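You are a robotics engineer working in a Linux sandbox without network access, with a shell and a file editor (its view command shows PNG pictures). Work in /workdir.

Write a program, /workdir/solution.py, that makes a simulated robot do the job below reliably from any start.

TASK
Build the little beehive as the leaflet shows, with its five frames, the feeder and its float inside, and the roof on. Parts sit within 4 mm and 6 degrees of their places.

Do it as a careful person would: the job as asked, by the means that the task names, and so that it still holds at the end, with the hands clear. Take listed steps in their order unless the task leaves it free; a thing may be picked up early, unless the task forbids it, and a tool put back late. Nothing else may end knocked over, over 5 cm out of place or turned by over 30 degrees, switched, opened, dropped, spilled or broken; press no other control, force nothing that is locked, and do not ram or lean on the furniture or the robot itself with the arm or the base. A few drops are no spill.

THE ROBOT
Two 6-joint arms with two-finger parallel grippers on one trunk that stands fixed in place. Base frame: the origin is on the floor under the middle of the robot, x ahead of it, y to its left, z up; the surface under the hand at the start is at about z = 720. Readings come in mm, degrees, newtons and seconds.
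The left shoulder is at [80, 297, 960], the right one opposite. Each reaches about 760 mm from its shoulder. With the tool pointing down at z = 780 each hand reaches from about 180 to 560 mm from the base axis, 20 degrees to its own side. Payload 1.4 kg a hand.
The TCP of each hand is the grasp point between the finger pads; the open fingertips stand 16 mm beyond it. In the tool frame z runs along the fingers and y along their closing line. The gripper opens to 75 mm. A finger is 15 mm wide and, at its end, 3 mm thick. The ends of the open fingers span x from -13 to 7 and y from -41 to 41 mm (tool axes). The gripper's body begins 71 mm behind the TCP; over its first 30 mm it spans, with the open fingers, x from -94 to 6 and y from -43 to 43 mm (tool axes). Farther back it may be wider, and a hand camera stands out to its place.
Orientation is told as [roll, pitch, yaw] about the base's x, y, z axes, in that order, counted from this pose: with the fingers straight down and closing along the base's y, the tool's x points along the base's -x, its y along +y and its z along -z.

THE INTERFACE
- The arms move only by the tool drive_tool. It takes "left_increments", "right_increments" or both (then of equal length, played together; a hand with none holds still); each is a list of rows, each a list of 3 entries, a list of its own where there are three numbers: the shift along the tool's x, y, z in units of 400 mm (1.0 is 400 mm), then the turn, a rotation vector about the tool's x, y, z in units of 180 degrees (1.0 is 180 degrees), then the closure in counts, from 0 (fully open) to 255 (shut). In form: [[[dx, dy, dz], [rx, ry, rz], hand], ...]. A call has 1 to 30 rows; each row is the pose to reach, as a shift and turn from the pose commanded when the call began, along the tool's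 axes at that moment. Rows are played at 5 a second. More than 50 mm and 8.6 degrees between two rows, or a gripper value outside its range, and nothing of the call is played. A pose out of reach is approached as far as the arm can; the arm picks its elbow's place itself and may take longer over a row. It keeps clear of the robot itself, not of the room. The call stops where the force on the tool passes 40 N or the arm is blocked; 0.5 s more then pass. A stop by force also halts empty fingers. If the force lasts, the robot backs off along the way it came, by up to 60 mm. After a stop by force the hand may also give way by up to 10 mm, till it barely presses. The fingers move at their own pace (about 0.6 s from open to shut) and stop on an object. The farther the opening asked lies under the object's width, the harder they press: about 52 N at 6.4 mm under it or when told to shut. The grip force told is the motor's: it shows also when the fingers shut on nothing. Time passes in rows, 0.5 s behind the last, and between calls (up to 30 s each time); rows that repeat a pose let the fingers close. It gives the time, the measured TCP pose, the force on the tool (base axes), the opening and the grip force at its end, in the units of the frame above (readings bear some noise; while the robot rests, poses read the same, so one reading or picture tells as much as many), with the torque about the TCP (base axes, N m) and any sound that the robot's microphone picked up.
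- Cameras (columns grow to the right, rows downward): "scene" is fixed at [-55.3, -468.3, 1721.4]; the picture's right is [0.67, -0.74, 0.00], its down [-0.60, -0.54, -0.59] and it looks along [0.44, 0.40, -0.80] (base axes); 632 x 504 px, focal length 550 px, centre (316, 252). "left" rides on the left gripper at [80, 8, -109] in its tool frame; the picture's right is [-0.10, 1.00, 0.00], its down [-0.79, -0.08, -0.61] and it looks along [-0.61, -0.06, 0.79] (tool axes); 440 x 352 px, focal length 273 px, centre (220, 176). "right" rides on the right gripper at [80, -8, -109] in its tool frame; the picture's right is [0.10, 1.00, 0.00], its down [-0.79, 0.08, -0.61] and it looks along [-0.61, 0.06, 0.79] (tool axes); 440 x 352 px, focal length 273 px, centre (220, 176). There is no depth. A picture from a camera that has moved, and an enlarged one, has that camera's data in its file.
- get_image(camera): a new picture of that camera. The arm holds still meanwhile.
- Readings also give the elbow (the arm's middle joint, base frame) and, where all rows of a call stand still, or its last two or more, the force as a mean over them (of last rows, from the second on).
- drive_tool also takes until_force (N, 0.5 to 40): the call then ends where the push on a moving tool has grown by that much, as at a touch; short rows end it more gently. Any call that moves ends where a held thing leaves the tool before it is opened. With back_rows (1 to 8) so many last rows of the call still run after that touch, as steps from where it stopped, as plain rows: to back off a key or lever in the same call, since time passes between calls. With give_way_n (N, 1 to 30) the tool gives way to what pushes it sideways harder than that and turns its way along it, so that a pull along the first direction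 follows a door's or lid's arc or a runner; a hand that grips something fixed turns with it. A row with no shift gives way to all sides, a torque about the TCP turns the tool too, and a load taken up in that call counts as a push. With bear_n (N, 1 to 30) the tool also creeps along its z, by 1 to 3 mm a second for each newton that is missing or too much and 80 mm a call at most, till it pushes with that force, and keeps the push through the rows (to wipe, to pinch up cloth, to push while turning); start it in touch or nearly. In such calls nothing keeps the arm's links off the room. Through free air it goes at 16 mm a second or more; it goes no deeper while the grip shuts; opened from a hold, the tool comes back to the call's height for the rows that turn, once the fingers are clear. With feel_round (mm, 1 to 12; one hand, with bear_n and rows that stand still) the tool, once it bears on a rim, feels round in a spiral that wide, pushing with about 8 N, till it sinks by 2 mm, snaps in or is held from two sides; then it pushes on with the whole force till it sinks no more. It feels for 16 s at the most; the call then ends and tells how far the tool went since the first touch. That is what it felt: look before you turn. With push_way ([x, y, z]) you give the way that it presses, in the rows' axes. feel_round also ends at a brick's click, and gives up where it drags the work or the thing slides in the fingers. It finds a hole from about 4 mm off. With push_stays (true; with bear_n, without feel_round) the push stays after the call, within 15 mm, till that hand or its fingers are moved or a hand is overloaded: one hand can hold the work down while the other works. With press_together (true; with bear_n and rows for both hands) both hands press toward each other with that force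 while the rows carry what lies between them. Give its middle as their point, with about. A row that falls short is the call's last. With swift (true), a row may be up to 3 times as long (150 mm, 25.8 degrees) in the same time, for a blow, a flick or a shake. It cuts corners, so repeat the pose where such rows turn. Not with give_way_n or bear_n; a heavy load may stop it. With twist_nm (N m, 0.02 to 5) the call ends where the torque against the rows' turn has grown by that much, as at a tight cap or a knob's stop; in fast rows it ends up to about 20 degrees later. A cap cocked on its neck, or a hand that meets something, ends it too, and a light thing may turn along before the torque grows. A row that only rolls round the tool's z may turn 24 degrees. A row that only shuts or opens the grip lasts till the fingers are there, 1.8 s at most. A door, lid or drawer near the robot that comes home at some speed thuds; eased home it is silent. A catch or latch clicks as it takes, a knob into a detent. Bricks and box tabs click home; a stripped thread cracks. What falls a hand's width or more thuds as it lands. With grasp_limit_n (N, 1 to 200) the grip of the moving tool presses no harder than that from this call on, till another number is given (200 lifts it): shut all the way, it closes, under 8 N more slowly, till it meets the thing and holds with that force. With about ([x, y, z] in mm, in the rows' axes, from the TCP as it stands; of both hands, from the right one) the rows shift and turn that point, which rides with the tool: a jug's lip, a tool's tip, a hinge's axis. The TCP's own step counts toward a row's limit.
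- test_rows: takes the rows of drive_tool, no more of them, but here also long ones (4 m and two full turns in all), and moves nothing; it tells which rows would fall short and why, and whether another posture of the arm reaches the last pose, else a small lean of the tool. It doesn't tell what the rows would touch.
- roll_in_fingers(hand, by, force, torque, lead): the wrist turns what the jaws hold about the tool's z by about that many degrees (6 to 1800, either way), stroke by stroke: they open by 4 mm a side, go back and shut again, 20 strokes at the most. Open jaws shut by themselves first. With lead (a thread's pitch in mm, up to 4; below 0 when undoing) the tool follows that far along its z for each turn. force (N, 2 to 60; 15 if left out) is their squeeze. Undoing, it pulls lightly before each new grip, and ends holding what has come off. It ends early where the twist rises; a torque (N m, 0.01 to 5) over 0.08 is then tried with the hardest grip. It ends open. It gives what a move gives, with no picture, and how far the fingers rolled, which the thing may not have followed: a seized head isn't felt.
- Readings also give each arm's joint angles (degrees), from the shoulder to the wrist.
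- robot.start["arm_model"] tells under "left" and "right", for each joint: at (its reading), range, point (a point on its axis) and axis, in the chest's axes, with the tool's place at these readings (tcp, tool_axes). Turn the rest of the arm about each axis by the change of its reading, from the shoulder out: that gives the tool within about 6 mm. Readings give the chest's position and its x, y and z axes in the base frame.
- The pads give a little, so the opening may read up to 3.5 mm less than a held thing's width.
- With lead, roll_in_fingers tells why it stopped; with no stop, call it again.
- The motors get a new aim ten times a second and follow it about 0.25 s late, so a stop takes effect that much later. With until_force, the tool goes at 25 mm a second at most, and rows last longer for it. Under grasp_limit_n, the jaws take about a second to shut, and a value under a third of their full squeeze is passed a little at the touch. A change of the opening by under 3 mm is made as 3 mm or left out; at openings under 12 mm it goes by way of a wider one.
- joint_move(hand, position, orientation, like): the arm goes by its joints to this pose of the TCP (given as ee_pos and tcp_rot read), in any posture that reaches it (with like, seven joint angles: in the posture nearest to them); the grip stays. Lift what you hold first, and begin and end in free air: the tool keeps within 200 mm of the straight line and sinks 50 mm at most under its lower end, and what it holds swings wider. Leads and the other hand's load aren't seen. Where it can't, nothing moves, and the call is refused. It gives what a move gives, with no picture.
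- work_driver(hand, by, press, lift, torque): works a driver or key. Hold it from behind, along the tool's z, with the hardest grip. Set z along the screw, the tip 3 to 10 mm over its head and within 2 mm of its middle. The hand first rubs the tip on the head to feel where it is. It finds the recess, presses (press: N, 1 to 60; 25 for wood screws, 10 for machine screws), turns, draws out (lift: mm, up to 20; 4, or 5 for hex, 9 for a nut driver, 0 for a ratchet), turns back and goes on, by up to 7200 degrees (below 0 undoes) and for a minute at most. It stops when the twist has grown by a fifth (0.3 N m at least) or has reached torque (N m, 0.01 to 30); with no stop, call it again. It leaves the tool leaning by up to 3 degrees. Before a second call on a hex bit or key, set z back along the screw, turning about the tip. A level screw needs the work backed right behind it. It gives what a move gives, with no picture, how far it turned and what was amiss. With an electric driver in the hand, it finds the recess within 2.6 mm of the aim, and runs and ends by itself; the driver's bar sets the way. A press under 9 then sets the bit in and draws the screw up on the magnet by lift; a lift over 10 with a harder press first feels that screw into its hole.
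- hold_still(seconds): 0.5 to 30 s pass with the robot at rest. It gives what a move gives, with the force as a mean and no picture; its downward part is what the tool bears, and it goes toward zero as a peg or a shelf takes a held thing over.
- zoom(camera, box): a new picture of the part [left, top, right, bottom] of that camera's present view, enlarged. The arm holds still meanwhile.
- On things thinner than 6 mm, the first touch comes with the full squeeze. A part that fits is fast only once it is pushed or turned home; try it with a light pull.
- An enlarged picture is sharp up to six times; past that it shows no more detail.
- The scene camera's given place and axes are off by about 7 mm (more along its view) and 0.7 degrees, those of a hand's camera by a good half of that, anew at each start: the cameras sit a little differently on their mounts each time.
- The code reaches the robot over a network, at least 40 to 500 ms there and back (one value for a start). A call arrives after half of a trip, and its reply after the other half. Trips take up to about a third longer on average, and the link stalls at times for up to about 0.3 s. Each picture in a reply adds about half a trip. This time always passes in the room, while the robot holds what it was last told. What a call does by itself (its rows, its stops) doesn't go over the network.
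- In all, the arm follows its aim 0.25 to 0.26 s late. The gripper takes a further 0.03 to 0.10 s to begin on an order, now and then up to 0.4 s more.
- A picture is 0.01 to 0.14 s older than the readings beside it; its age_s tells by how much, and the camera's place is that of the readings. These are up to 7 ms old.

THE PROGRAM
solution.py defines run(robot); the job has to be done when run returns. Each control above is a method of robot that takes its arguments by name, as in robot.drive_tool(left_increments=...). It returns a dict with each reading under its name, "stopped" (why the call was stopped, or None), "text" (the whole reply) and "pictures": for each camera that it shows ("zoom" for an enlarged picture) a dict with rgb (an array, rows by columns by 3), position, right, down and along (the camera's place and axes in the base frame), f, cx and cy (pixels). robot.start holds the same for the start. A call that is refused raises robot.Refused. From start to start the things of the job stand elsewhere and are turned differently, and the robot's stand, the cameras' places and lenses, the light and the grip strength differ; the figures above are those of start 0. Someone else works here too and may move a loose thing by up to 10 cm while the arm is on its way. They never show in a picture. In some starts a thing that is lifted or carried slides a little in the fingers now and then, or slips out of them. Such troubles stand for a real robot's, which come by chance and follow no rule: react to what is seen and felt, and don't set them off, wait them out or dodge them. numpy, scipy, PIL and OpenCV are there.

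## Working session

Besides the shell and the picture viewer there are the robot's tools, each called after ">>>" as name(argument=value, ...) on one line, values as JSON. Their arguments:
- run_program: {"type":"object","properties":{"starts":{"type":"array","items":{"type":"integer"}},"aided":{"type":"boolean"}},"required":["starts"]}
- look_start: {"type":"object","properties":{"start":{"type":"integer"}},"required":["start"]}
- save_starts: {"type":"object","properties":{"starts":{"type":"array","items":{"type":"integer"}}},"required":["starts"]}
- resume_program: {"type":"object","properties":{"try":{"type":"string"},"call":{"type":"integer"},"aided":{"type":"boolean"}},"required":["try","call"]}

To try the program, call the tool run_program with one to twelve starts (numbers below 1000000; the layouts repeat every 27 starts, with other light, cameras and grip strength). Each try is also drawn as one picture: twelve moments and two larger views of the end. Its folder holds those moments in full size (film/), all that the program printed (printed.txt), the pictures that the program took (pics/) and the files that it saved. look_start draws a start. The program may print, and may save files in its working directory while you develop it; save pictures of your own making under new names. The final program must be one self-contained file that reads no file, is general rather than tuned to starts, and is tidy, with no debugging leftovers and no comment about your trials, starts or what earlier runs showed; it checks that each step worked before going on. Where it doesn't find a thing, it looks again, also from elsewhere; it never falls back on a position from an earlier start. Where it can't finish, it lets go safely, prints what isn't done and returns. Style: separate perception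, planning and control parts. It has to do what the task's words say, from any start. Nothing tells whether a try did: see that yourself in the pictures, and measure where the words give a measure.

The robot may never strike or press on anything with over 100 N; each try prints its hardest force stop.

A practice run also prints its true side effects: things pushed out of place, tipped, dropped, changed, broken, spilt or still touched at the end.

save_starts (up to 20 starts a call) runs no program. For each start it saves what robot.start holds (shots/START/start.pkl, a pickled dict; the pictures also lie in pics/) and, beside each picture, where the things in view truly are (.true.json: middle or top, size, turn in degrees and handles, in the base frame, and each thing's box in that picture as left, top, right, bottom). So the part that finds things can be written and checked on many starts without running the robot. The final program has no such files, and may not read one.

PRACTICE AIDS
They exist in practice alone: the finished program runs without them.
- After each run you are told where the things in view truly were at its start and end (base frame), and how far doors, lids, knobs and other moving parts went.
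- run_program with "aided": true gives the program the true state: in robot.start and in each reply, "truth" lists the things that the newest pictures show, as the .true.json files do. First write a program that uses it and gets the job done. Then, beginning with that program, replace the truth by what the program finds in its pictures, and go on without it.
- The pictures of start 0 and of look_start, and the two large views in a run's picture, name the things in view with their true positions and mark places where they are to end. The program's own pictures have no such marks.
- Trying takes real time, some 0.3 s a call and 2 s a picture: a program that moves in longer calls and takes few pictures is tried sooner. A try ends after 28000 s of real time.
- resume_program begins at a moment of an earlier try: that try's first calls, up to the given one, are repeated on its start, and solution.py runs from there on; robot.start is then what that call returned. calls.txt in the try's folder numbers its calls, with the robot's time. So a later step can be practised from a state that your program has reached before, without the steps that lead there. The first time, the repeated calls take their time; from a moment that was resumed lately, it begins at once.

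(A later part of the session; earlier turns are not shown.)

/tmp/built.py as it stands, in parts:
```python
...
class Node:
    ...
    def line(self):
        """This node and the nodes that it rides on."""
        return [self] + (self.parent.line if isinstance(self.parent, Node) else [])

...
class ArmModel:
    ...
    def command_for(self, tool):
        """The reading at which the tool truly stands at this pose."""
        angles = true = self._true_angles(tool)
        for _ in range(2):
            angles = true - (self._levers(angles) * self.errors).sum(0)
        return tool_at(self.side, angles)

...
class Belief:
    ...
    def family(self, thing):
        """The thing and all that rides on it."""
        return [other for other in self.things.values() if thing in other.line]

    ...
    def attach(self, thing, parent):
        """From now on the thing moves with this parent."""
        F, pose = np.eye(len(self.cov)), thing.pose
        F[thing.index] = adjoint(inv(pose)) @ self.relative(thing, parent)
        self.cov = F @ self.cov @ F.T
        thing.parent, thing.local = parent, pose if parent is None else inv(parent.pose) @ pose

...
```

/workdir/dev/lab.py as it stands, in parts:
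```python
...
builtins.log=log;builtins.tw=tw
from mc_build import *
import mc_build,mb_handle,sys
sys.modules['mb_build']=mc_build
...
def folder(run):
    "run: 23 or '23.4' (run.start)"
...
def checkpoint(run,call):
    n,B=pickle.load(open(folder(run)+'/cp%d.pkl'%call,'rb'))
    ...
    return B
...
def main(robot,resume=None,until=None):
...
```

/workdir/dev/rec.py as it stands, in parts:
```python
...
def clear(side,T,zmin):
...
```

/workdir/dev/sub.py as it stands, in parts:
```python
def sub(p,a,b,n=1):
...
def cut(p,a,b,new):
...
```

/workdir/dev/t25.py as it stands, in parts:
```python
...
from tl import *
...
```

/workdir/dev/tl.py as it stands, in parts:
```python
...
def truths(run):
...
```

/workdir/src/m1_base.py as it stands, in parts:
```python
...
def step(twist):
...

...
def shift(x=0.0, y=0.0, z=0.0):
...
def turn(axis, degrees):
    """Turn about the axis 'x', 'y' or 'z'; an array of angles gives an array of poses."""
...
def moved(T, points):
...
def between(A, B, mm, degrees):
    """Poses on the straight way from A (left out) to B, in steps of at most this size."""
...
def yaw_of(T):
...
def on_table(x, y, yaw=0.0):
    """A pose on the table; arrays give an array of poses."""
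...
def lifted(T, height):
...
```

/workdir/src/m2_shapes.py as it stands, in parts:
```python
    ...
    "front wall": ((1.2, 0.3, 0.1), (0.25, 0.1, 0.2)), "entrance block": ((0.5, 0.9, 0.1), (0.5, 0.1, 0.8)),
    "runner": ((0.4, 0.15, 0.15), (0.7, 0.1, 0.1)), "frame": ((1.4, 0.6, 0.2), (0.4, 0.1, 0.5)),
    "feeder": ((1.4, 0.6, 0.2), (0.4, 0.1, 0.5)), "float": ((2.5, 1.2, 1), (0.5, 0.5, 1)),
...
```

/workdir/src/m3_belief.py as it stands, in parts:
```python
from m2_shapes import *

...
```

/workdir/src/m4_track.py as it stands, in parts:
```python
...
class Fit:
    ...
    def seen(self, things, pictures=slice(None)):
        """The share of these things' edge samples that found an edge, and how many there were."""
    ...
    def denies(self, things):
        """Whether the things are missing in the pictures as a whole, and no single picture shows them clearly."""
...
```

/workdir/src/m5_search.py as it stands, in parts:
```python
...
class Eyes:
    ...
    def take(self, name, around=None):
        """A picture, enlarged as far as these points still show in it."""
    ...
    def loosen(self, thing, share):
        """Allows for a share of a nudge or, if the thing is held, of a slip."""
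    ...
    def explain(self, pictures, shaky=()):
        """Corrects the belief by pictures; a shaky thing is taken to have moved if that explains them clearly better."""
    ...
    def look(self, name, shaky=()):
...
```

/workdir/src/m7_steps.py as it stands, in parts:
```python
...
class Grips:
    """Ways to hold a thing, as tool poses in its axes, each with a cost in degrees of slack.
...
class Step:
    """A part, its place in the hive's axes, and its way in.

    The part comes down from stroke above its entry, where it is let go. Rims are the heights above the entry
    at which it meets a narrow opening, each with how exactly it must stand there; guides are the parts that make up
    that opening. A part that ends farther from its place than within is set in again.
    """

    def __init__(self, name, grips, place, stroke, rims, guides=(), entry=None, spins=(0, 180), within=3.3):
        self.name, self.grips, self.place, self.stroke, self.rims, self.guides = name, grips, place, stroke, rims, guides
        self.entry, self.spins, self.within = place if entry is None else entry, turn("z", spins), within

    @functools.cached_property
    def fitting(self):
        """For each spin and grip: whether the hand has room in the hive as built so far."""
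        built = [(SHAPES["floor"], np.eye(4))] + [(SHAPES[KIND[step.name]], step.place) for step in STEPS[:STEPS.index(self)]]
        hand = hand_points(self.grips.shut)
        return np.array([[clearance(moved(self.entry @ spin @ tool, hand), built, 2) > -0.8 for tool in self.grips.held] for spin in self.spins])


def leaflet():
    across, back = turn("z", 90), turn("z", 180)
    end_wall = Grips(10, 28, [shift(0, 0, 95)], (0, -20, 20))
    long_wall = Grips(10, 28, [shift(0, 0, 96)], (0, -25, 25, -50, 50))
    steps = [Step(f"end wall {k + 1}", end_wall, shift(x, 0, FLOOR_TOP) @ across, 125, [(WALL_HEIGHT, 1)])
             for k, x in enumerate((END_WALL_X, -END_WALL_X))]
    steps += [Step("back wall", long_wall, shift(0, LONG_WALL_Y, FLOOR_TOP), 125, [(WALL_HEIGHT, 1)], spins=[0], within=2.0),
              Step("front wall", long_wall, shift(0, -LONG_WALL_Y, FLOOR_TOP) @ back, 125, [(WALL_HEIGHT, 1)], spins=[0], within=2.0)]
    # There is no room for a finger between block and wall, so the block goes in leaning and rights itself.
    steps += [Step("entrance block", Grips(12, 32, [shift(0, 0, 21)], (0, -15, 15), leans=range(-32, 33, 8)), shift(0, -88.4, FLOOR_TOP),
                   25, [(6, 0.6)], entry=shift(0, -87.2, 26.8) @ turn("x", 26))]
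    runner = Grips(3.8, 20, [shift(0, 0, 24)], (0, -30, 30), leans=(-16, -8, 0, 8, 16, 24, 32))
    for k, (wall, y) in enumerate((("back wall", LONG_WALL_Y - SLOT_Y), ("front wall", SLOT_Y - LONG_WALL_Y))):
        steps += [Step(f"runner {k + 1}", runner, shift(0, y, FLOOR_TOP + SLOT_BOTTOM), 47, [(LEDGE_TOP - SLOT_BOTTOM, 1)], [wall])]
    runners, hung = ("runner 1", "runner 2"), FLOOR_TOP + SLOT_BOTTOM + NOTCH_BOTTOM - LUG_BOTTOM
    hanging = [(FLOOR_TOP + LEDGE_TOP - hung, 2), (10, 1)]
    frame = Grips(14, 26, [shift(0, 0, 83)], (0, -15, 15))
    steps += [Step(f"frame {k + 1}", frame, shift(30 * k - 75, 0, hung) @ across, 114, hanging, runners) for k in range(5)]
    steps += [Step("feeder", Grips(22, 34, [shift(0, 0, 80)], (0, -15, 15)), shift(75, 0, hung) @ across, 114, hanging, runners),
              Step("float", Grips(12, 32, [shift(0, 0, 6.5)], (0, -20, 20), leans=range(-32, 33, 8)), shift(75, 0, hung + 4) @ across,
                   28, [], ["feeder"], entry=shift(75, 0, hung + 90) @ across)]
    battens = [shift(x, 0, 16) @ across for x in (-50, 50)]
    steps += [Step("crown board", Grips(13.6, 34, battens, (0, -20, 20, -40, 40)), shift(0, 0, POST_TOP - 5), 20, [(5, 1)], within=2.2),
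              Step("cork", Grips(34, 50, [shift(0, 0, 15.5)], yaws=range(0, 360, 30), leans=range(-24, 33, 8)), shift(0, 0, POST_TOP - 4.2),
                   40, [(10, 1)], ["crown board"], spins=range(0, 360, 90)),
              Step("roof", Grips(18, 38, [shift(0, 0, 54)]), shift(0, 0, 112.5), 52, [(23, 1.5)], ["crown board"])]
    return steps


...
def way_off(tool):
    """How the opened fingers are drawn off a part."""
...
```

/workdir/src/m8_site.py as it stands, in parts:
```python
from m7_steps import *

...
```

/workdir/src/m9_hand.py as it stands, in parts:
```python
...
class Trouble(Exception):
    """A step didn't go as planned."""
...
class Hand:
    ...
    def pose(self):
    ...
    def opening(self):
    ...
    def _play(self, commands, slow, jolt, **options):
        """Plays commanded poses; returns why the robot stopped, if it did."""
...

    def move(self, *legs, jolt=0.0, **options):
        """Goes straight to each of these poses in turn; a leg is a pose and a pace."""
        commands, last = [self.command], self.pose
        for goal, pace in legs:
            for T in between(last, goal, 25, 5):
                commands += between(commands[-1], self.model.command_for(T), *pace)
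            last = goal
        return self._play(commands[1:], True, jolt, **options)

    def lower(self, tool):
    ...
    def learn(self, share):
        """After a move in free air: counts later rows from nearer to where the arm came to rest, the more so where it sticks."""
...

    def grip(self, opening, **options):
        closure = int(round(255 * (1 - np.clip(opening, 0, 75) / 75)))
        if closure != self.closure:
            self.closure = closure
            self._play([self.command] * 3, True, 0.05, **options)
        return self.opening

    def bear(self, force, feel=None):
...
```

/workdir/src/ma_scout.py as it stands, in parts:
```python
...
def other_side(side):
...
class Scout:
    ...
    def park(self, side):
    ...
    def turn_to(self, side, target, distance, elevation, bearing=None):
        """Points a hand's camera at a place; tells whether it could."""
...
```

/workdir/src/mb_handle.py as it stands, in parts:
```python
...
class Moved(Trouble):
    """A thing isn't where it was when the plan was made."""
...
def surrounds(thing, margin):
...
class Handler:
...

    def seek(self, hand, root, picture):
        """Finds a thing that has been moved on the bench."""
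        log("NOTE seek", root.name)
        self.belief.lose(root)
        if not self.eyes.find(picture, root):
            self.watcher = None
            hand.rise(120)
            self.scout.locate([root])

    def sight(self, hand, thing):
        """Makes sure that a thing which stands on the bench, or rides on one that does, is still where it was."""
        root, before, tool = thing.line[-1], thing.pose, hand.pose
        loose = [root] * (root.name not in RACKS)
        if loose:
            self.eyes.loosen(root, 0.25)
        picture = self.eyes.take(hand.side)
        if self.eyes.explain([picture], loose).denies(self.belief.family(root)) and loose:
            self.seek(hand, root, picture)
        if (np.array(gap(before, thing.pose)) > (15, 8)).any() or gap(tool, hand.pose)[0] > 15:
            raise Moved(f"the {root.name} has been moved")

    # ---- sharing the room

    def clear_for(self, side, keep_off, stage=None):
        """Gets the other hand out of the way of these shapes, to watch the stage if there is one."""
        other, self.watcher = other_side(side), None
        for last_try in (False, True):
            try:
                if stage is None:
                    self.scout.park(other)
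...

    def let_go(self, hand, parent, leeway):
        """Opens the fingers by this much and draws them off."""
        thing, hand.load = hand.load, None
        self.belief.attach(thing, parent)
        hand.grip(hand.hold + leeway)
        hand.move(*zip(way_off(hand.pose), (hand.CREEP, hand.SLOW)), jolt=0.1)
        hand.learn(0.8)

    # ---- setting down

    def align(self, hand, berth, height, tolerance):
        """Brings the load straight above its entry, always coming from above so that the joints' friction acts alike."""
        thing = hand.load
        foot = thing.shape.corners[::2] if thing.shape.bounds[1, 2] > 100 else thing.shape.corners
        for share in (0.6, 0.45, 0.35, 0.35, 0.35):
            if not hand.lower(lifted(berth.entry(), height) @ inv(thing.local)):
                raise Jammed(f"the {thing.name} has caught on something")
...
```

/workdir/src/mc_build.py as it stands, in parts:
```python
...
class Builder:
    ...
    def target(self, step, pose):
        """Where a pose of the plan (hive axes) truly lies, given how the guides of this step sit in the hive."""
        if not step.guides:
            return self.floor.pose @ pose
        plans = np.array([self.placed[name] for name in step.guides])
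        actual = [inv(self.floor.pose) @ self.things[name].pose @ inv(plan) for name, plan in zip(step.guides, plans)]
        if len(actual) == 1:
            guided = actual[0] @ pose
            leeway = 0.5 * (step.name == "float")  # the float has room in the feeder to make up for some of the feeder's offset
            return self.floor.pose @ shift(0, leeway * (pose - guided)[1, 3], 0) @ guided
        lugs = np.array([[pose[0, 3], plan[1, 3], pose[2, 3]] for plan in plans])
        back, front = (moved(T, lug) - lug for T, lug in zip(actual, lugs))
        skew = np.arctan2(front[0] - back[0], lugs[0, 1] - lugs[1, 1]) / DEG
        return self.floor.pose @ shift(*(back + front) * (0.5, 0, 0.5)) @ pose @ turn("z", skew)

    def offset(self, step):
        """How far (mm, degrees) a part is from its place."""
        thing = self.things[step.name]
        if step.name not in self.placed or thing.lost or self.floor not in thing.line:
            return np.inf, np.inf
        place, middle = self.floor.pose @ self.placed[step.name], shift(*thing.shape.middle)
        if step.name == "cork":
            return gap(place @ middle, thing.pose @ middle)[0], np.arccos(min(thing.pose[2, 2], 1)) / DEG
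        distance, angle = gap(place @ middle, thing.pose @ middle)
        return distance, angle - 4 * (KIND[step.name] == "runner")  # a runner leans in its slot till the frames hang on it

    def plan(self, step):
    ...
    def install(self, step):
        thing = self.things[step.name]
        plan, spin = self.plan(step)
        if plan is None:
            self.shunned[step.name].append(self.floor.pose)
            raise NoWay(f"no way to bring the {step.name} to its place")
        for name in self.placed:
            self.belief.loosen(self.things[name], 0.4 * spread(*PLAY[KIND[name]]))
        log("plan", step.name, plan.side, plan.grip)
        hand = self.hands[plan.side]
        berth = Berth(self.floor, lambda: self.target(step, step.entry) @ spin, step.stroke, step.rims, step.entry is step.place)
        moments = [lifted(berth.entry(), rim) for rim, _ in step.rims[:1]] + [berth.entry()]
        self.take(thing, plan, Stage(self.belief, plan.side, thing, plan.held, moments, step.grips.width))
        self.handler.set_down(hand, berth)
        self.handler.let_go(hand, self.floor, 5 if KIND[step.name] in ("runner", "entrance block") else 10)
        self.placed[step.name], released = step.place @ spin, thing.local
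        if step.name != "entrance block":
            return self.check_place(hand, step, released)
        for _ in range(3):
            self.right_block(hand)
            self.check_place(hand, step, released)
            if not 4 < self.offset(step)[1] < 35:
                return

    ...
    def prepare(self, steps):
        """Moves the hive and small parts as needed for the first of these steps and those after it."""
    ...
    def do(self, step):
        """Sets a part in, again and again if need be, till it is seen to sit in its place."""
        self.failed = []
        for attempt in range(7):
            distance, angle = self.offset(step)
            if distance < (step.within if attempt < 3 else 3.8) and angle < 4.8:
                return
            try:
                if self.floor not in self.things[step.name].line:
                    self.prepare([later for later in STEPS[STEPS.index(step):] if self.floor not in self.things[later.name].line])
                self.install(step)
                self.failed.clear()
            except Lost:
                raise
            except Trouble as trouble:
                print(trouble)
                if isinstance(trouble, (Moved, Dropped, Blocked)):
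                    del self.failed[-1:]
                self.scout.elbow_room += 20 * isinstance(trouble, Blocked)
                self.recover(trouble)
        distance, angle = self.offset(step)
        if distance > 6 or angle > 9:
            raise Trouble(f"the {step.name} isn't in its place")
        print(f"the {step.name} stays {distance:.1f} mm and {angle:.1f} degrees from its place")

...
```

```bash
cd /workdir/dev; cat > t27.py <<'E'
"t27.py RUN starts: true (better yaw) and estimated x offsets of the long walls at the checkpoints"
from tl import *
for st in sys.argv[2:]:
    run=sys.argv[1]+'.'+st;d=folder(run);TR=list(truths(run));out={}
    for n in sorted(int(f.split('cp')[-1][:-4]) for f in glob.glob(d+'/cp*.pkl'))[4:12]:
        B=checkpoint(run,n);yaw=yaw_of(B.floor.pose)-np.mean([yaw_of(B.things[r].pose) for r in RACKS])
        tr=[t for m,t in TR if m<=n and any(u['name']=='hive floor' for u in t)][-1];F=[u for u in tr if u['name']=='hive floor'][0]
        dy=(yaw-F['yaw']+90)%180-90;T=on_table(*F['centre'][:2],F['yaw']+np.clip(dy,-.5,.5))@shift(0,19.1,0)
        for k in ('back wall','front wall'):
            c=[u for u in tr if u['name']=='hive '+k]
            if k in B.placed and c:
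                t=B.things[k];out.setdefault(k,[]).append('%.1f/%.1f'%(moved(inv(T),c[0]['centre'])[0],moved(inv(B.floor.pose),t.middle)[0]))
    print(st,' | '.join(' '.join(o) for o in out.values()))
E
OMP_NUM_THREADS=1 python3 t27.py 31 54 56 57 58 59 61 62 63 64 66 67; grep -h -A16 "== back wall" ../runs/031_start64/log.txt;  grep -h -A16 "== back wall" ../runs/031_start56/log.txt
```

```text
54 -0.0/0.0 0.0/-0.1 -0.1/-0.2 -0.7/0.0 0.6/0.2 0.6/-0.1 0.5/-0.2 0.5/-0.1 | -0.6/-0.3 -0.5/-0.2 -0.7/-0.7 -1.5/-0.9 -1.5/-1.4 -1.5/-1.4 -1.5/-1.1
56 0.0/-0.1 0.0/-0.2 -1.6/-1.6 -2.5/-1.8 -2.0/-1.7 -2.0/-2.1 -2.1/-2.1 -2.1/-2.0 | -0.0/0.9 1.3/1.5 0.4/1.3 1.5/1.5 1.5/0.1 1.6/0.4 1.6/0.6
57 -0.7/-0.8 -0.3/-0.6 -0.1/-0.6 -0.7/-0.7 -1.0/-0.6 -1.0/-0.7 -1.0/-0.6 -1.0/-0.7 | -0.1/-0.8 -0.1/-0.3 -1.0/-0.6 -0.8/-0.5 -0.8/-0.7 -0.8/-0.8 -0.8/-0.8
58 1.0/0.4 1.1/0.2 1.0/0.4 -0.0/0.5 1.3/0.5 1.4/0.3 1.3/0.0 1.3/0.5 | 0.4/0.5 0.4/0.5 -0.6/0.1 1.2/0.4 1.2/0.3 1.2/0.3 1.2/0.7
59 0.3/-0.0 0.2/-0.1 0.3/-0.3 -1.9/-0.9 -0.9/-1.3 -1.0/-1.5 -1.8/-1.5 -1.8/-1.3 | -0.5/-0.8 -0.5/-1.1 -1.9/-1.3 -1.8/-1.1 -1.8/-1.4 -1.9/-1.5 -1.8/-1.2
61 -0.6/-0.9 -0.5/-0.8 -0.5/-1.2 -2.0/-1.3 -1.5/-1.4 -1.6/-1.7 -1.6/-1.6 -1.5/-1.5 | -0.5/-0.2 -0.5/-0.3 0.2/-0.2 -0.6/-0.5 -0.5/-0.7 -0.6/-0.6 -0.6/-0.6
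62 0.8/0.8 0.7/0.6 0.8/2.6 2.0/1.0 2.1/1.4 2.1/1.5 2.0/1.6 2.0/1.6 | 0.2/0.1 0.1/0.4 0.7/0.2 0.4/0.3 0.3/0.5 0.4/0.6 0.4/0.7
63 0.6/1.0 0.4/0.4 0.6/0.6 0.5/0.7 0.4/0.6 0.5/0.8 0.4/0.7 0.4/0.6 | 0.4/0.8 0.3/1.0 0.5/0.8 0.4/0.8 0.4/0.7 0.4/0.8 0.4/0.8
64 0.6/-0.3 -1.3/-2.0 -1.3/-1.9 -2.1/-1.9 -1.4/-1.8 -2.9/-2.0 -2.7/-2.1 -2.7/-1.9 | 0.0/-0.1 0.0/-0.2 -0.2/-0.9 -0.0/-0.2 -1.2/-0.2 -1.2/-0.2 -1.3/-0.2
66 1.5/0.9 1.4/0.8 1.4/0.8 1.5/0.8 0.7/0.8 0.7/0.6 0.7/0.4 0.8/0.7 | -0.3/0.1 -0.2/0.1 -0.3/0.5 -0.4/-0.3 -0.4/-0.3 -0.4/-0.3 -0.5/-0.3
67 0.2/0.4 0.2/0.4 0.2/0.6 0.2/0.5 0.3/0.6 0.4/0.4 0.4/0.4 0.4/0.3 | -1.2/-0.3 -1.2/-0.5 -1.2/-0.4 -0.3/-0.4 -0.3/-0.6 -0.3/-0.5 -0.3/-0.3
184 == back wall t=434
184 plan back wall left 55
184 watch right 0.81 best 0.63 scene 1.40
190 reach back wall -1.4 -0.3 -1.7 0.3 0.2 0.2
192 reach back wall 0.8 0.4 0.3 0.1 -0.2 0.1
195 in hand 9.5 1.2 -0.0 -0.2 -0.0 0.3 0.4
203 align 0.1 -1.3 -0.4 0.2 0.2 -0.4 0.22
206 align 0.9 -1.1 -0.8 0.2 0.1 -0.4 0.21
209 align 2.1 1.6 4.1 0.5 -0.2 -0.3 0.20
212 align 0.9 -1.9 -1.2 -0.4 0.1 -0.2 0.19
215 align 0.8 -1.4 -0.0 -0.4 -0.1 -0.0 0.19
218 pushed 1.3 -0.2 107.9 -0.1 -0.2 0.1
221 align 2.3 -0.1 3.9 0.1 -0.5 0.2 0.23
224 align 1.9 0.0 1.8 -0.1 -0.1 0.0 0.20
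227 align 1.9 -0.2 0.8 -0.1 -0.1 -0.0 0.21
230 align 1.9 -0.0 -0.3 0.0 -0.1 -0.1 0.20
233 align 1.7 -0.1 0.9 0.1 -0.1 -0.2 0.20
171 == back wall t=444
171 plan back wall left 39
172 watch right 0.52 best 0.52 scene 0.67
178 reach back wall -1.0 -0.7 -1.4 0.3 -0.1 0.1
180 reach back wall 0.0 -0.7 -0.0 0.4 0.1 0.1
183 in hand 9.5 -0.1 0.0 0.3 0.3 -0.1 0.0
191 align -0.6 -2.7 0.0 -0.0 0.1 0.0 0.22
194 align -0.4 1.2 2.1 0.4 0.1 -0.0 0.21
197 align -0.4 2.0 2.1 0.5 0.0 -0.0 0.20
200 align -0.1 -0.4 -0.9 -0.3 0.0 -0.0 0.19
203 pushed -0.4 0.0 108.5 -0.2 -0.0 0.0
206 align -0.3 -0.2 0.5 -0.1 -0.0 -0.0 0.19
209 down -0.2 -0.6 0.4 -0.1 0.0 -0.0
214 choose back wall 0.86/976 0.85/974
214 placed -0.2 -0.3 0.2 0.3 0.0 -0.0
214 TRUE back wall -0.7 -0.6 -0.2 0.0 0.0
214 == front wall t=519
```

```bash
cd /workdir/dev; sed -n '/== entrance/,/== runner 2/p' ../runs/031_start56/log.txt | cut -c1-110; OMP_NUM_THREADS=1 python3 tl.py 31.56 "back wall" 200 400;  sed -n '/== front wall/,/== entr/p' ../runs/031_start64/log.txt | cut -c1-110; for s in 54 56 57 58 59 61 62 63 64 66 67; do echo $s $(grep -E "==|slid " ../runs/031_start$s/log.txt | awk '{ if ($2=="==") printf "%s%s ", substr($3,1,2), ($4 ~ /^[0-9]/ ? $4 : ""); else printf "[%s%s] ", $3,$4 }'); done
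```

```text
246 == entrance block t=585
246 site 7 366.7 188.7 -154.6 []
253 reach end wall 1 -0.7 0.3 -0.8 -0.4 -0.4 0.0
259 slid end wall 1 0.2 4.0 0.0 0.0 0.0 2.8
259 plan entrance block left 4
260 watch right 4.10 best 0.94 scene 1.01
266 reach entrance block 0.4 -1.2 -0.5 0.0 0.0 0.2
269 in hand 11.1 0.5 -0.0 -0.5 0.2 0.0 -0.0
278 align 0.1 -0.0 -1.8 0.1 0.0 0.0 0.25
282 align -0.7 -0.4 0.4 0.2 0.1 0.1 0.22
286 align 0.9 0.3 0.3 0.1 -0.0 0.1 0.20
290 align -0.2 -1.1 -0.0 -0.1 0.2 0.1 0.19
294 align -0.8 0.2 0.3 -0.1 0.1 0.1 0.17
298 pushed 0.4 -0.5 0.1 -0.3 -0.1 -0.0
306 choose entrance block 0.78/149 0.45/155
306 placed 0.3 -1.6 0.0 -1.1 -0.0 0.2
306 TRUE entrance block -0.8 1.8 0.3 0.0 0.0
306 == runner 1 t=708
306 plan runner 1 left 3
307 watch right 1.80 best 0.67 scene 0.54
313 reach runner 1 0.8 -0.3 -1.1 0.0 0.0 0.1
316 in hand 2.4 1.0 -0.3 0.8 -0.1 0.3 -0.1
324 align 1.3 1.0 1.4 -0.3 -0.1 0.3 0.17
327 align 2.0 2.0 1.2 0.2 -0.2 0.3 0.16
330 align 1.2 0.1 -0.3 0.3 -0.3 0.1 0.15
333 align 0.0 -0.6 -3.7 0.5 0.1 0.0 0.15
336 align -0.9 0.4 1.0 0.1 -0.2 -0.0 0.14
339 pushed 0.5 0.1 3.9 -0.1 -0.2 0.1
342 down 0.4 0.4 0.1 -0.1 -0.1 0.1
347 choose runner 1 0.83/352 0.84/341
347 placed 2.7 0.8 -0.6 -3.5 -0.1 0.1
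347 TRUE runner 1 -2.9 -1.4 0.1 0.0 6.0
347 == runner 2 t=770
31.56 200:(-1 69 189 y0 t1) 203:(-1 69 181 y0 t1) 206:(-1 69 77 y0 t0) 209:(-1 69 73 y0 t0) 347:(-3 70 72 y0 t0)
241 == front wall t=519
241 site 10 393.6 21.6 -172.5 []
248 reach floor -0.3 0.1 1.0 0.0 -0.2 -0.1
254 slid floor -10.8 4.8 0.1 0.0 0.0 3.9
254 plan front wall left 7
255 watch right 0.51 best 0.48 scene 0.55
261 reach front wall -1.4 -0.5 -1.0 0.0 -0.1 0.2
263 reach front wall -0.3 -0.7 -0.5 0.0 -0.1 0.0
266 in hand 9.5 -0.2 0.0 -0.4 -0.3 -0.0 0.1
274 align -0.6 0.5 0.1 0.1 -0.0 -0.0 0.22
277 pushed 0.1 0.1 108.6 -0.0 -0.1 -0.1
280 align 1.9 -0.1 1.1 -0.0 -0.2 0.0 0.18
283 align 2.0 -0.1 0.6 -0.0 -0.2 0.1 0.17
286 align 1.6 0.2 0.2 0.1 -0.0 0.1 0.16
289 align 0.9 -0.1 0.1 -0.0 -0.0 0.1 0.15
292 down 0.2 0.0 -0.3 0.0 0.0 0.1
297 choose front wall 0.84/1051 0.84/1054
297 placed 0.1 -0.1 -0.0 0.2 -0.0 0.1
297 TRUE front wall 0.5 0.7 -0.2 1.0 0.0
297 == entrance block t=641
54 st en [floor-0.8] en ba fr en ru1 ru2 fr1 fr2 fr3 fr4 fr5 fe fl cr co ro
56 st en [floor-3.8] en ba fr en [endwall] ru1 ru2 fr1 fr2 fr3 fr4 fr5 fe fl cr co ro
57 st en [floor-0.3] en ba fr en ru1 ru2 fr1 fr2 fr3 fr4 fr5 fe fl cr co ro
58 st en [floor-2.7] en ba fr en ru1 ru2 fr1 fr2 fr3 fr4 fr5 fe fl cr co ro
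59 st en [floor-2.6] en ba fr en ru1 ru2 fr1 fr2 fr3 fr4 fr5 fe fl cr co ro
61 st en [floor-11.5] en ba fr en ru1 ru2 fr1 fr2 fr3 fr4 fr5 fe fl cr co ro
62 st en [floor-2.6] en ba fr en [endwall] ru1 ru2 fr1 fr2 fr3 fr4 fr5 fe fl cr co ro
63 st en [floor-5.7] en ba fr en ru1 ru2 fr1 fr2 fr3 fr4 fr5 fe fl cr co ro
64 st en [floor6.2] en ba fr [floor-10.8] en ru1 ru2 fr1 [endwall] fr2 fr3 fr4 fr5 fe fl cr co ro
66 st en [floor-5.5] en ba fr en ru1 ru2 fr1 fr2 fr3 fr4 fr5 fe fl cr co ro
67 st en [floor3.5] en ba fr en ru1 ru2 fr1 fr2 fr3 fr4 fr5 fe fl cr co ro
```

```bash
cd /workdir; for d in runs/028_* runs/03*; do echo ${d#runs/} $(sed -n '/== float/,/== crown/p' $d/log.txt | grep -E " align | placed | choose " | tail -3 | cut -d' ' -f2- | tr '\n' '|') $(sed -n '/== feeder/,/== float/p' $d/log.txt | grep " placed " | tail -1 | cut -d' ' -f3-4); done
```

```text
028_start12 align -0.3 0.4 -0.7 -0.1 0.0 -0.0 0.13|choose frame 3 0.81/214 0.82/218|placed 1.0 0.9 -0.1 -0.1 -0.2 0.1| 0.3 -1.5
028_start13
028_start27 align -0.3 -0.4 -0.1 0.2 0.3 0.1 0.20|choose float 0.63/56 0.16/203|placed 1.8 -1.2 0.9 -0.3 0.2 0.9| 0.1 -1.3
028_start28 choose float 0.05/19 0.10/221|choose float 0.00/0 0.04/67|choose float 0.00/0 0.17/89| 0.5 -1.8
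028_start29 align -0.4 0.3 -0.4 0.1 -0.1 0.1 0.11|choose float 0.88/11 0.08/258|placed 0.7 1.1 1.4 -0.2 -0.1 1.0| 0.8 -1.0
028_start34 align -0.4 0.2 0.6 -0.2 -0.2 0.1 0.19|choose float 0.53/41 0.39/309|placed 1.9 -0.8 1.5 -0.3 -0.3 0.2| 1.0 -1.9
028_start38 choose float 0.00/0 0.04/174|choose float 0.00/0 0.04/162|choose float 0.00/0 0.02/169| 2.4 -0.3
028_start4 align -0.2 -0.5 -0.8 -0.3 0.2 0.1 0.13|choose float 0.76/30 0.33/281|placed -0.1 0.5 1.1 -0.4 0.3 -0.4| 1.8 -0.8
028_start5 align -0.5 -0.2 -0.8 0.1 0.3 0.0 0.13|choose float 0.42/44 0.06/176|placed 0.7 -1.9 1.7 0.0 0.2 0.3| -1.1 -1.2
028_start6 align 0.5 0.1 -0.1 0.1 -0.1 0.2 0.21|choose float 0.46/82 0.13/279|placed 1.5 -2.3 1.2 0.3 -0.1 -0.6| 0.4 -1.5
028_start8 align -0.3 0.2 1.1 -0.0 0.1 0.1 0.16|choose float 0.85/16 0.32/342|placed -2.5 -0.8 1.2 0.1 0.1 -0.6| -0.4 0.3
028_start9 align 0.6 0.1 0.5 0.4 -0.1 0.2 0.14|choose float 0.61/20 0.09/202|placed -0.0 -0.5 1.9 0.3 0.1 0.5| -0.5 -0.4
030_start5 choose float 0.37/44 0.06/232|choose float 0.00/0 0.03/94|placed -0.2 -1.1 1.4 0.1 0.4 -0.0| 0.8 -1.2
031_start54 align -0.3 0.6 1.1 -0.1 -0.1 0.0 0.14|choose float 0.61/31 0.16/220|placed -0.7 2.0 0.9 -0.3 -0.4 0.4| -0.5 -0.9
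031_start56 choose float 0.37/14 0.03/225|choose float 0.00/0 0.01/132|placed -0.2 -0.2 1.3 0.3 0.5 1.2| -0.3 -0.7
031_start57 align -0.3 -0.2 -0.5 -0.2 -0.1 0.3 1.01|choose float 0.62/41 0.31/69|placed -1.4 -3.3 1.5 -0.2 -0.1 0.1| -0.6 -0.9
031_start58 align -0.1 0.6 0.1 -0.1 -0.2 0.1 0.15|choose float 0.44/30 0.07/216|placed 0.8 1.6 1.4 -0.1 -0.1 -0.5| 1.0 -0.7
031_start59 choose float 0.37/25 0.32/122|choose float 0.00/0 0.09/215|placed 1.0 -1.3 1.5 0.1 -0.2 -0.5| 0.8 -1.7
031_start60
031_start61 align -0.0 -0.3 1.7 -0.1 -0.1 -0.0 0.15|choose float 0.54/55 0.32/196|placed -1.0 -0.4 1.5 -0.1 -0.2 -0.7| 0.3 -2.2
031_start62 align -0.0 0.5 -0.1 -0.4 0.1 -0.2 0.22|choose float 0.70/41 0.06/180|placed -1.4 -3.0 1.7 -0.6 0.0 -0.5| 0.0 -1.4
031_start63 align 0.4 0.2 0.5 -0.1 0.0 0.1 0.15|choose float 0.77/19 0.09/215|placed -0.7 0.5 1.6 -0.1 0.0 0.4| 1.2 -0.7
031_start64 align -0.4 -0.1 0.2 -0.1 -0.1 -0.3 0.18|choose float 0.54/41 0.37/201|placed -3.6 -1.0 1.3 -0.3 -0.1 1.4| 0.6 -1.9
031_start66 align -0.0 0.2 -1.4 0.1 0.2 -0.1 0.19|choose float 0.61/27 0.10/163|placed 0.5 0.2 1.6 0.4 0.3 -0.6| 0.9 -0.8
031_start67 align 0.1 -0.3 -0.4 -0.0 0.1 -0.1 0.16|choose float 0.58/25 0.10/158|placed -0.8 1.7 1.5 -0.5 -0.1 -0.4| 0.8 0.5
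```

```bash
cd /workdir; cp -r src bak/src_f; cat dev/sub.py
cat > /tmp/e1.py <<'E'
import sys;sys.path.insert(0,'/workdir/dev')
from sub import *
sub('m7_steps','''    that opening. A part that ends farther from its place than within is set in again.
    """

    def __init__(self, name, grips, place, stroke, rims, guides=(), entry=None, spins=(0, 180), within=3.3):
        self.name, self.grips, self.place, self.stroke, self.rims, self.guides = name, grips, place, stroke, rims, guides
        self.entry, self.spins, self.within = place if entry is None else entry, turn("z", spins), within
''','''    that opening, and leeway (along the hive's x and y) is how much of their offset the part can make up for.
    A part that ends farther from its place than within is set in again.
    """

    def __init__(self, name, grips, place, stroke, rims, guides=(), leeway=(0, 0), entry=None, spins=(0, 180), within=3.3):
        self.name, self.grips, self.place, self.stroke, self.rims = name, grips, place, stroke, rims
        self.guides, self.leeway = guides, np.array(leeway)
        self.entry, self.spins, self.within = place if entry is None else entry, turn("z", spins), within
''')
cut('m7_steps','''    runner = Grips(3.8''','''    battens =''','''    # Runners lean easily in their slots, so they and what hangs on them are let go just above their seats.
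    runner, drop = Grips(3.8, 20, [shift(0, 0, 24)], (0, -30, 30), leans=(-16, -8, 0, 8, 16, 24, 32)), 2.5
    for k, (wall, y) in enumerate((("back wall", LONG_WALL_Y - SLOT_Y), ("front wall", SLOT_Y - LONG_WALL_Y))):
        place = shift(0, y, FLOOR_TOP + SLOT_BOTTOM)
        steps += [Step(f"runner {k + 1}", runner, place, 45, [(LEDGE_TOP - SLOT_BOTTOM - drop, 1)], [wall], (0.3, 0), lifted(place, drop))]
    hung = FLOOR_TOP + SLOT_BOTTOM + NOTCH_BOTTOM - LUG_BOTTOM
    hanging = [(f"frame {k + 1}", Grips(14, 26, [shift(0, 0, 83)], (0, -15, 15))) for k in range(5)]
    for k, (name, grips) in enumerate(hanging + [("feeder", Grips(22, 34, [shift(0, 0, 80)], (0, -15, 15)))]):
        place, rims = shift(30 * k - 75, 0, hung) @ across, [(FLOOR_TOP + LEDGE_TOP - hung - drop, 2), (10 - drop, 1)]
        steps += [Step(name, grips, place, 112, rims, ["runner 1", "runner 2"], (0.3, 0), lifted(place, drop))]
    steps += [Step("float", Grips(12, 32, [shift(0, 0, 6.5)], (0, -20, 20), leans=range(-32, 33, 8)), shift(75, 0, hung + 4.6) @ across,
                   28, [], ["feeder"], (1, 2), shift(75, 0, hung + 90) @ across)]
''')
cut('mc_build','''        if len(actual) == 1:''','''    def offset(''','''        if len(actual) == 1:
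            guided = actual[0] @ pose
        else:
            lugs = np.array([[pose[0, 3], plan[1, 3], pose[2, 3]] for plan in plans])
            back, front = (moved(T, lug) - lug for T, lug in zip(actual, lugs))
            skew = np.arctan2(front[0] - back[0], lugs[0, 1] - lugs[1, 1]) / DEG
            guided = shift(*(back + front) * (0.5, 0, 0.5)) @ pose @ turn("z", skew)
        return self.floor.pose @ shift(*np.clip((pose - guided)[:2, 3], -step.leeway, step.leeway)) @ guided

''')
sub('m9_hand','''    def grip(self, opening, **options):
        closure = int(round(255 * (1 - np.clip(opening, 0, 75) / 75)))
        if closure != self.closure:
            self.closure = closure
            self._play([self.command] * 3, True, 0.05, **options)
        return self.opening
''','''    def grip(self, opening, *legs):
        """Opens or shuts the fingers, and then goes on at once along these legs."""
        before, self.closure = self.closure, int(round(255 * (1 - np.clip(opening, 0, 75) / 75)))
        if legs:
            self._play([self.command] * 2 + self._commands(legs), True, 0.1)
        elif self.closure != before:
            self._play([self.command] * 3, True, 0.05)
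''')
sub('m9_hand','''    def move(self, *legs, jolt=0.0, **options):
        """Goes straight to each of these poses in turn; a leg is a pose and a pace."""
        commands, last = [self.command], self.pose
        for goal, pace in legs:
            for T in between(last, goal, 25, 5):
                commands += between(commands[-1], self.model.command_for(T), *pace)
            last = goal
        return self._play(commands[1:], True, jolt, **options)
''','''    def _commands(self, legs):
        commands, last = [self.command], self.pose
        for goal, pace in legs:
            for T in between(last, goal, 25, 5):
                commands += between(commands[-1], self.model.command_for(T), *pace)
            last = goal
        return commands[1:]

    def move(self, *legs, jolt=0.0, **options):
        """Goes straight to each of these poses in turn; a leg is a pose and a pace."""
        return self._play(self._commands(legs), True, jolt, **options)
''')
cut('mb_handle','''    def let_go(''','''    # ---- setting down''','''    def let_go(self, hand, parent, leeway, aside=np.eye(4)):
        """Opens the fingers by this much and draws them off, stepping aside if one of them has no room to open."""
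        thing, hand.load = hand.load, None
        self.belief.attach(thing, parent)
        start = aside @ hand.pose
        hand.grip(hand.hold + leeway, *zip((start, *way_off(start)), (hand.CREEP, hand.CREEP, hand.SLOW)))
        hand.learn(0.8)

''')
sub('mc_build','''        self.handler.let_go(hand, self.floor, 5 if KIND[step.name] in ("runner", "entrance block") else 10)
''','''        if KIND[step.name] == "runner":
            self.handler.let_go(hand, self.floor, 11, shift(*-4.5 * np.sign(step.place[1, 3]) * self.floor.pose[:3, 1]))
        else:
            self.handler.let_go(hand, self.floor, 5 if step.name == "entrance block" else 10)
''')
sub('m2_shapes','''"runner": ((0.4, 0.15, 0.15), (0.7, 0.1, 0.1))''','''"runner": ((0.4, 0.3, 0.15), (2.5, 0.1, 0.1))''')
E
python3 /tmp/e1.py; grep -n "grip(" src/*.py | grep -v "def " | head -30
```

```text
def sub(p,a,b,n=1):
    p='/workdir/src/'+p if '/' not in p else p
    s=open(p).read();assert s.count(a)==n,(p,a,s.count(a));open(p,'w').write(s.replace(a,b))
def cut(p,a,b,new):
    "replace from marker a up to marker b (None: end)"
    p='/workdir/src/'+p if '/' not in p else p
    s=open(p).read();i=s.index(a);j=len(s) if b is None else s.index(b,i);open(p,'w').write(s[:i]+new+s[j:])
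src/ma_scout.py:104:        hand.grip(75)
src/mb_handle.py:106:        hand.grip(grips.opening)
src/mb_handle.py:127:        hand.grip(0)
src/mb_handle.py:129:            hand.grip(grips.opening)
src/mb_handle.py:149:        hand.grip(hand.hold + leeway)
src/mb_handle.py:272:                hand.grip(75)
src/mc_build.py:76:        hand.grip(0)
src/mc_build.py:146:            hand.grip(grips.opening)
src/mc_build.py:212:                    hand.grip(hand.opening + 10)Traceback (most recent call last):
  File "/tmp/e1.py", line 3, in <module>
    sub('m7_steps','''    that opening. A part that ends farther from its place than within is set in again.
    ~~~^^^^^^^^^^^^^^^^^^^^^^^^^^^^^^^^^^^^^^^^^^^^^^^^^^^^^^^^^^^^^^^^^^^^^^^^^^^^^^^^^^^^^^^^^^^^^^^^^^^^^
        """
        ^^^
    ...<11 lines>...
            self.entry, self.spins, self.within = place if entry is None else entry, turn("z", spins), within
            ^^^^^^^^^^^^^^^^^^^^^^^^^^^^^^^^^^^^^^^^^^^^^^^^^^^^^^^^^^^^^^^^^^^^^^^^^^^^^^^^^^^^^^^^^^^^^^^^^
    ''')
    ^^^^
  File "/workdir/dev/sub.py", line 3, in sub
    s=open(p).read();assert s.count(a)==n,(p,a,s.count(a));open(p,'w').write(s.replace(a,b))
      ~~~~^^^
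FileNotFoundError: [Errno 2] No such file or directory: '/workdir/src/m7_steps'
```

```bash
cd /workdir; sed -i "s#p='/workdir/src/'+p if '/' not in p else p#p='/workdir/src/'+p.removesuffix('.py')+'.py' if '/' not in p else p#" dev/sub.py; python3 /tmp/e1.py; cat > /tmp/e2.py <<'E'
import sys;sys.path.insert(0,'/workdir/dev')
from sub import *
# blind grasp: a thing that the hand's own camera can't see is checked by the other cameras
cut('mb_handle','''    def sight(''','''    # ---- sharing''','''    def sight(self, hand, thing):
        """Makes sure that a thing which stands on the bench, or rides on one that does, is still where it was."""
        root, before, tool = thing.line[-1], thing.pose, hand.pose
        if root.name in RACKS:
            self.eyes.look(hand.side)
            return
        self.eyes.loosen(root, 0.25)
        for picture in self.views_of(hand, root):
            fit = self.eyes.explain([picture], [root])
            if fit.denies(self.belief.family(root)):
                self.seek(hand, root, picture)
            if fit.seen(self.belief.family(root))[1] >= 10:
                break
        if (np.array(gap(before, thing.pose)) > (15, 8)).any() or gap(tool, hand.pose)[0] > 15:
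            raise Moved(f"the {root.name} has been moved")

''')
sub('mb_handle','''    def seek(''','''    def views_of(self, hand, thing):
        """Pictures for as long as they are asked for: from a hand, from the fixed camera, and from the other hand."""
        yield self.eyes.take(hand.side)
        yield self.eyes.take("scene", surrounds(thing, 110))
        other, self.watcher = other_side(hand.side), None
        if self.scout.turn_to(other, thing.middle, 380, 35):
            picture = self.eyes.take(other)
            yield picture
            self.scout.park(other)

    def seek(''')
E
echo
```

```text
(no output)
```

```bash
cd /workdir; cat > /tmp/e2.py <<'E'
import sys;sys.path.insert(0,'/workdir/dev')
from sub import *
cut('mb_handle','''    def sight(''','''    # ---- sharing''','''    def shows_or_seek(self, hand, root, picture):
        """Seeks a loose thing that is missing in a picture; tells whether the picture says anything of it."""
        fit = self.eyes.explain([picture], [root])
        if fit.denies(self.belief.family(root)):
            self.seek(hand, root, picture)
        return fit.seen(self.belief.family(root))[1] >= 10

    def sight(self, hand, thing):
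        """Makes sure that a thing is still where it was, by the other cameras if it is hidden from the hand's own."""
        root, before, tool, other = thing.line[-1], thing.pose, hand.pose, other_side(hand.side)
        if root.name in RACKS:
            self.eyes.look(hand.side)
            return
        self.eyes.loosen(root, 0.25)
        if not (self.shows_or_seek(hand, root, self.eyes.take(hand.side))
                or self.shows_or_seek(hand, root, self.eyes.take("scene", surrounds(root, 110)))):
            log("NOTE hidden", root.name)
            if self.scout.turn_to(other, root.middle, 380, 35):
                self.shows_or_seek(hand, root, self.eyes.take(other))
            self.clear_for(hand.side, ())
        if (np.array(gap(before, thing.pose)) > (15, 8)).any():
            raise Moved(f"the {root.name} has been moved")
        if gap(tool, hand.pose)[0] > 15:
            raise Trouble(f"the {root.name} didn't show where the {hand.side} hand was to take it")

''')
cut('mc_build','''        for attempt in range(7):''','''            except Lost:''','''        for attempt in range(7):
            distance, angle = self.offset(step)
            if distance < (step.within if attempt < 3 else 3.8) and angle < 4.8:
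                return
            try:
                if self.floor not in self.things[step.name].line:
                    self.prepare([later for later in STEPS[STEPS.index(step):] if self.floor not in self.things[later.name].line])
                elif distance < 6 and self.plan(step)[0] is None:
                    break
                self.install(step)
                self.failed.clear()
''')
E
python3 /tmp/e2.py; sed -n '/def do(/,/def build/p' src/mc_build.py; grep -n "==" runs/031_start62/log.txt | head -8; grep -n "==" runs/031_start57/log.txt | sed -n 6,9p
```

```text
    def do(self, step):
        """Sets a part in, again and again if need be, till it is seen to sit in its place."""
        self.failed = []
        for attempt in range(7):
            distance, angle = self.offset(step)
            if distance < (step.within if attempt < 3 else 3.8) and angle < 4.8:
                return
            try:
                if self.floor not in self.things[step.name].line:
                    self.prepare([later for later in STEPS[STEPS.index(step):] if self.floor not in self.things[later.name].line])
                elif distance < 6 and self.plan(step)[0] is None:
                    break
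                self.install(step)
                self.failed.clear()
            except Lost:
                raise
            except Trouble as trouble:
                print(trouble)
                if isinstance(trouble, (Moved, Dropped, Blocked)):
                    del self.failed[-1:]
                self.scout.elbow_room += 20 * isinstance(trouble, Blocked)
                self.recover(trouble)
        distance, angle = self.offset(step)
        if distance > 6 or angle > 9:
            raise Trouble(f"the {step.name} isn't in its place")
        print(f"the {step.name} stays {distance:.1f} mm and {angle:.1f} degrees from its place")

    def build(self):
1:0 == start t=1
54:83 == end wall 1 t=210
140:169 == end wall 2 t=456
169:204 == back wall t=515
206:251 == front wall t=590
249:307 == entrance block t=697
307:376 == runner 1 t=828
332:405 == runner 2 t=890
87:308 == entrance block t=635
99:347 == runner 1 t=690
110:376 == runner 2 t=734
125:416 == frame 1 t=799
```

```bash
cd /workdir; cat > solution.py <<'E'
import sys; sys.path.insert(0,'/workdir/dev')
from lab import *
def run(robot): main(robot,resume=('31.57',347),until='crown board')
E
ls runs | tail -3
```

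```text
031_start64
031_start66
031_start67
```

>>> resume_program(try="031_start57", call=347, aided=true)

```text
start 57: the program ran to its end; ended at 853 s after 302 calls; force stops 0; side effects: none; picture: runs/032_start57/film.png
truly, at the start (base frame, mm): hive floor middle [409.0, 161.0, 785.0], turned 170.0 degrees; hive end wall middle [425.0, 530.0, 785.0], turned -90.0 degrees; hive end wall middle [425.0, 493.0, 785.0], turned -90.0 degrees; hive front wall middle [425.0, 449.0, 785.0], turned 0.0 degrees; hive back wall middle [425.0, 396.0, 785.0], turned 0.0 degrees; notched runner middle [425.0, 353.0, 743.0], turned 0.0 degrees; notched runner middle [425.0, 320.0, 743.0], turned 0.0 degrees; comb frame middle [455.0, -22.0, 774.0], turned -90.0 degrees; comb frame middle [455.0, -62.0, 774.0], turned -90.0 degrees; comb frame middle [455.0, -102.0, 774.0], turned -90.0 degrees; comb frame middle [455.0, -142.0, 774.0], turned -90.0 degrees; comb frame middle [455.0, -182.0, 774.0], turned -90.0 degrees; syrup feeder middle [455.0, -222.0, 774.0], turned -90.0 degrees; feeder float middle [277.0, -261.0, 726.0], turned 108.0 degrees; entrance block middle [230.0, 275.0, 735.0], turned 112.0 degrees; crown board middle [573.0, 744.0, 734.0], turned -155.0 degrees
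truly, at the end (base frame, mm): hive floor middle [341.0, 114.0, 785.0], turned -152.0 degrees; hive end wall middle [444.0, 147.0, 792.0], turned -152.0 degrees; hive end wall middle [256.0, 47.0, 792.0], turned -152.0 degrees; hive front wall middle [318.0, 159.0, 792.0], turned 28.0 degrees; hive back wall middle [382.0, 36.0, 792.0], turned -152.0 degrees; notched runner middle [320.0, 154.0, 828.0], turned 28.0 degrees; notched runner middle [379.0, 42.0, 828.0], turned 28.0 degrees; comb frame middle [416.0, 134.0, 795.0], turned -152.0 degrees; comb frame middle [390.0, 117.0, 795.0], turned -152.0 degrees; comb frame middle [363.0, 103.0, 795.0], turned -152.0 degrees; comb frame middle [336.0, 91.0, 795.0], turned 27.0 degrees; comb frame middle [309.0, 78.0, 795.0], turned 28.0 degrees; syrup feeder middle [284.0, 62.0, 795.0], turned 28.0 degrees; entrance block middle [308.0, 175.0, 750.0], turned -152.0 degrees; crown board middle [573.0, 744.0, 734.0], turned -155.0 degrees; hive roof middle [470.0, -438.0, 754.0], turned -21.0 degrees
done
```

```bash
cd /workdir; grep -vE " reach | watch | choose | plan " runs/032_start57/log.txt | cut -c1-100 | head -120; cd dev; OMP_NUM_THREADS=1 python3 t25.py 32 57
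```

```text
347 == runner 1 t=0
359 in hand 2.4 0.5 -0.2 1.0 0.0 0.2 -0.0
367 align 1.1 0.7 0.5 0.3 -0.1 0.2 0.15
370 align 1.0 0.4 0.7 0.1 -0.1 0.5 0.14
373 align 0.9 -0.5 -0.0 -0.2 -0.2 0.4 0.13
376 align 1.0 -0.2 -0.5 -0.1 -0.2 0.1 0.13
379 align 0.6 0.3 -0.3 -0.0 -0.2 0.1 0.12
382 pushed -0.3 -0.6 1.3 -0.2 -0.1 -0.0
386 placed 0.0 0.3 -0.2 -0.2 -0.0 0.0
386 TRUE runner 1 -1.0 -0.1 0.1 0.0 0.0
386 == runner 2 t=62
395 in hand 2.2 0.6 -0.2 0.6 0.1 0.1 -0.1
403 align 0.2 0.1 0.8 -0.1 0.1 0.0 0.15
406 pushed 0.1 0.2 -0.3 -0.1 0.1 -0.0
410 placed 0.1 -0.1 -0.2 2.0 0.1 -0.0
410 TRUE runner 2 -0.2 -0.0 0.1 0.0 2.0
410 == frame 1 t=103
420 in hand 13.0 0.3 -0.1 0.3 -0.1 0.2 0.2
428 align 0.7 0.6 1.1 0.1 -0.3 0.1 0.16
431 pushed 0.6 0.3 66.5 -0.0 -0.1 0.0
434 align 0.4 0.3 0.6 -0.1 -0.2 -0.0 0.14
437 pushed 0.6 0.4 1.1 -0.1 -0.0 -0.0
441 placed -0.5 1.1 0.3 0.4 0.0 -0.2
441 TRUE frame 1 -0.1 -0.7 1.3 0.0 0.0
441 == frame 2 t=153
451 in hand 13.2 -0.2 0.0 0.3 0.4 -0.1 -0.1
459 align 0.4 1.4 0.8 0.2 0.0 0.3 0.15
462 pushed 0.9 0.4 65.9 -0.2 -0.2 0.0
465 align 1.1 1.0 -0.3 -0.1 -0.3 0.0 0.14
468 align 1.0 0.9 0.6 -0.1 -0.4 0.0 0.13
471 align 0.6 -0.1 -0.1 -0.2 -0.3 -0.1 0.12
474 pushed 0.9 0.0 0.9 0.1 -0.2 -0.2
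478 placed 0.9 0.3 0.4 0.4 -0.2 -0.5
478 TRUE frame 2 0.3 1.3 1.3 0.0 0.0
478 == frame 3 t=212
489 in hand 13.2 -1.2 -0.0 0.2 -0.2 -0.3 -0.1
497 align -2.2 -0.4 0.3 -0.0 0.4 0.3 0.14
500 align 0.0 0.0 0.1 -0.1 -0.2 -0.3 0.13
503 pushed 0.4 0.4 66.7 -0.0 -0.3 -0.3
506 align 1.9 1.4 1.3 0.1 -0.4 -0.4 0.14
509 align 0.6 -0.3 0.0 -0.0 -0.1 -0.4 0.13
512 pushed 1.4 -0.6 0.9 -0.1 -0.1 -0.2
516 placed 0.7 0.2 0.4 0.6 -0.0 -0.4
516 TRUE frame 3 0.7 0.9 1.3 0.0 0.0
516 == frame 4 t=268
527 in hand 13.2 0.6 0.4 -0.2 0.5 0.3 -0.2
535 align 0.7 -0.1 0.1 -0.2 0.0 0.2 0.12
538 pushed 0.8 -0.2 65.2 -0.2 0.0 0.2
541 align 1.0 -0.7 -0.4 -0.2 0.0 0.2 0.14
544 align 1.9 1.2 -1.5 0.1 -0.3 0.3 0.13
547 align 1.4 1.0 0.1 0.1 -0.3 0.3 0.12
550 align 0.8 -0.0 0.4 0.1 -0.2 -0.2 0.12
553 pushed 0.8 -0.1 1.5 0.0 -0.5 -0.1
557 placed 0.3 -1.3 0.3 -0.7 -0.2 -0.5
557 TRUE frame 4 0.2 -1.1 1.3 -1.0 0.0
557 == frame 5 t=333
566 in hand 13.0 -0.9 0.3 0.4 0.3 0.1 -0.1
574 align -0.5 0.8 0.9 -0.0 0.2 0.2 0.13
577 pushed -0.1 -0.6 64.3 -0.3 0.4 0.2
580 align 0.5 -0.7 0.7 -0.4 0.2 0.2 0.16
583 pushed 2.5 -0.1 1.2 -0.3 -0.6 0.3
587 placed 1.0 -0.7 0.2 -0.5 -0.2 0.1
587 TRUE frame 5 0.2 -2.3 1.3 0.0 0.0
587 == feeder t=386
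597 in hand 21.1 -0.3 0.0 0.5 0.4 0.1 0.2
605 align -0.5 -0.4 0.7 0.1 0.0 0.1 0.21
608 pushed -0.6 -0.4 65.7 -0.0 0.0 0.0
611 align -0.2 -1.4 0.3 -0.1 0.1 0.1 0.19
614 align -0.8 0.1 -0.6 -0.1 0.1 0.1 0.18
617 pushed -0.2 -0.7 0.5 -0.3 0.1 -0.1
621 placed -0.5 -0.6 0.4 -0.2 0.1 -0.4
621 TRUE feeder -0.3 0.1 1.2 0.0 0.0
621 == float t=440
631 in hand 10.8 0.2 0.0 -0.4 -0.0 -0.2 -0.1
638 align -0.4 -0.9 0.5 0.1 -0.3 -0.0 0.90
641 align -0.6 -0.6 -0.8 0.2 -0.4 -0.1 0.76
642 !!  ['heard: thud']
644 placed -2.3 0.3 1.6 -0.4 -0.3 0.1
644 TRUE float -0.3 0.1 -0.0 -1.0 0.0
644 == crown board t=482
57 ['410', '441', '478', '516', '557', '587', '644']
   runner 1 382:0 410:6 441:5 478:4 509:5 644:5
   runner 2 406:0 410:2 414:0 441:3 478:4 509:3 516:4 553:3 587:2 644:2
```

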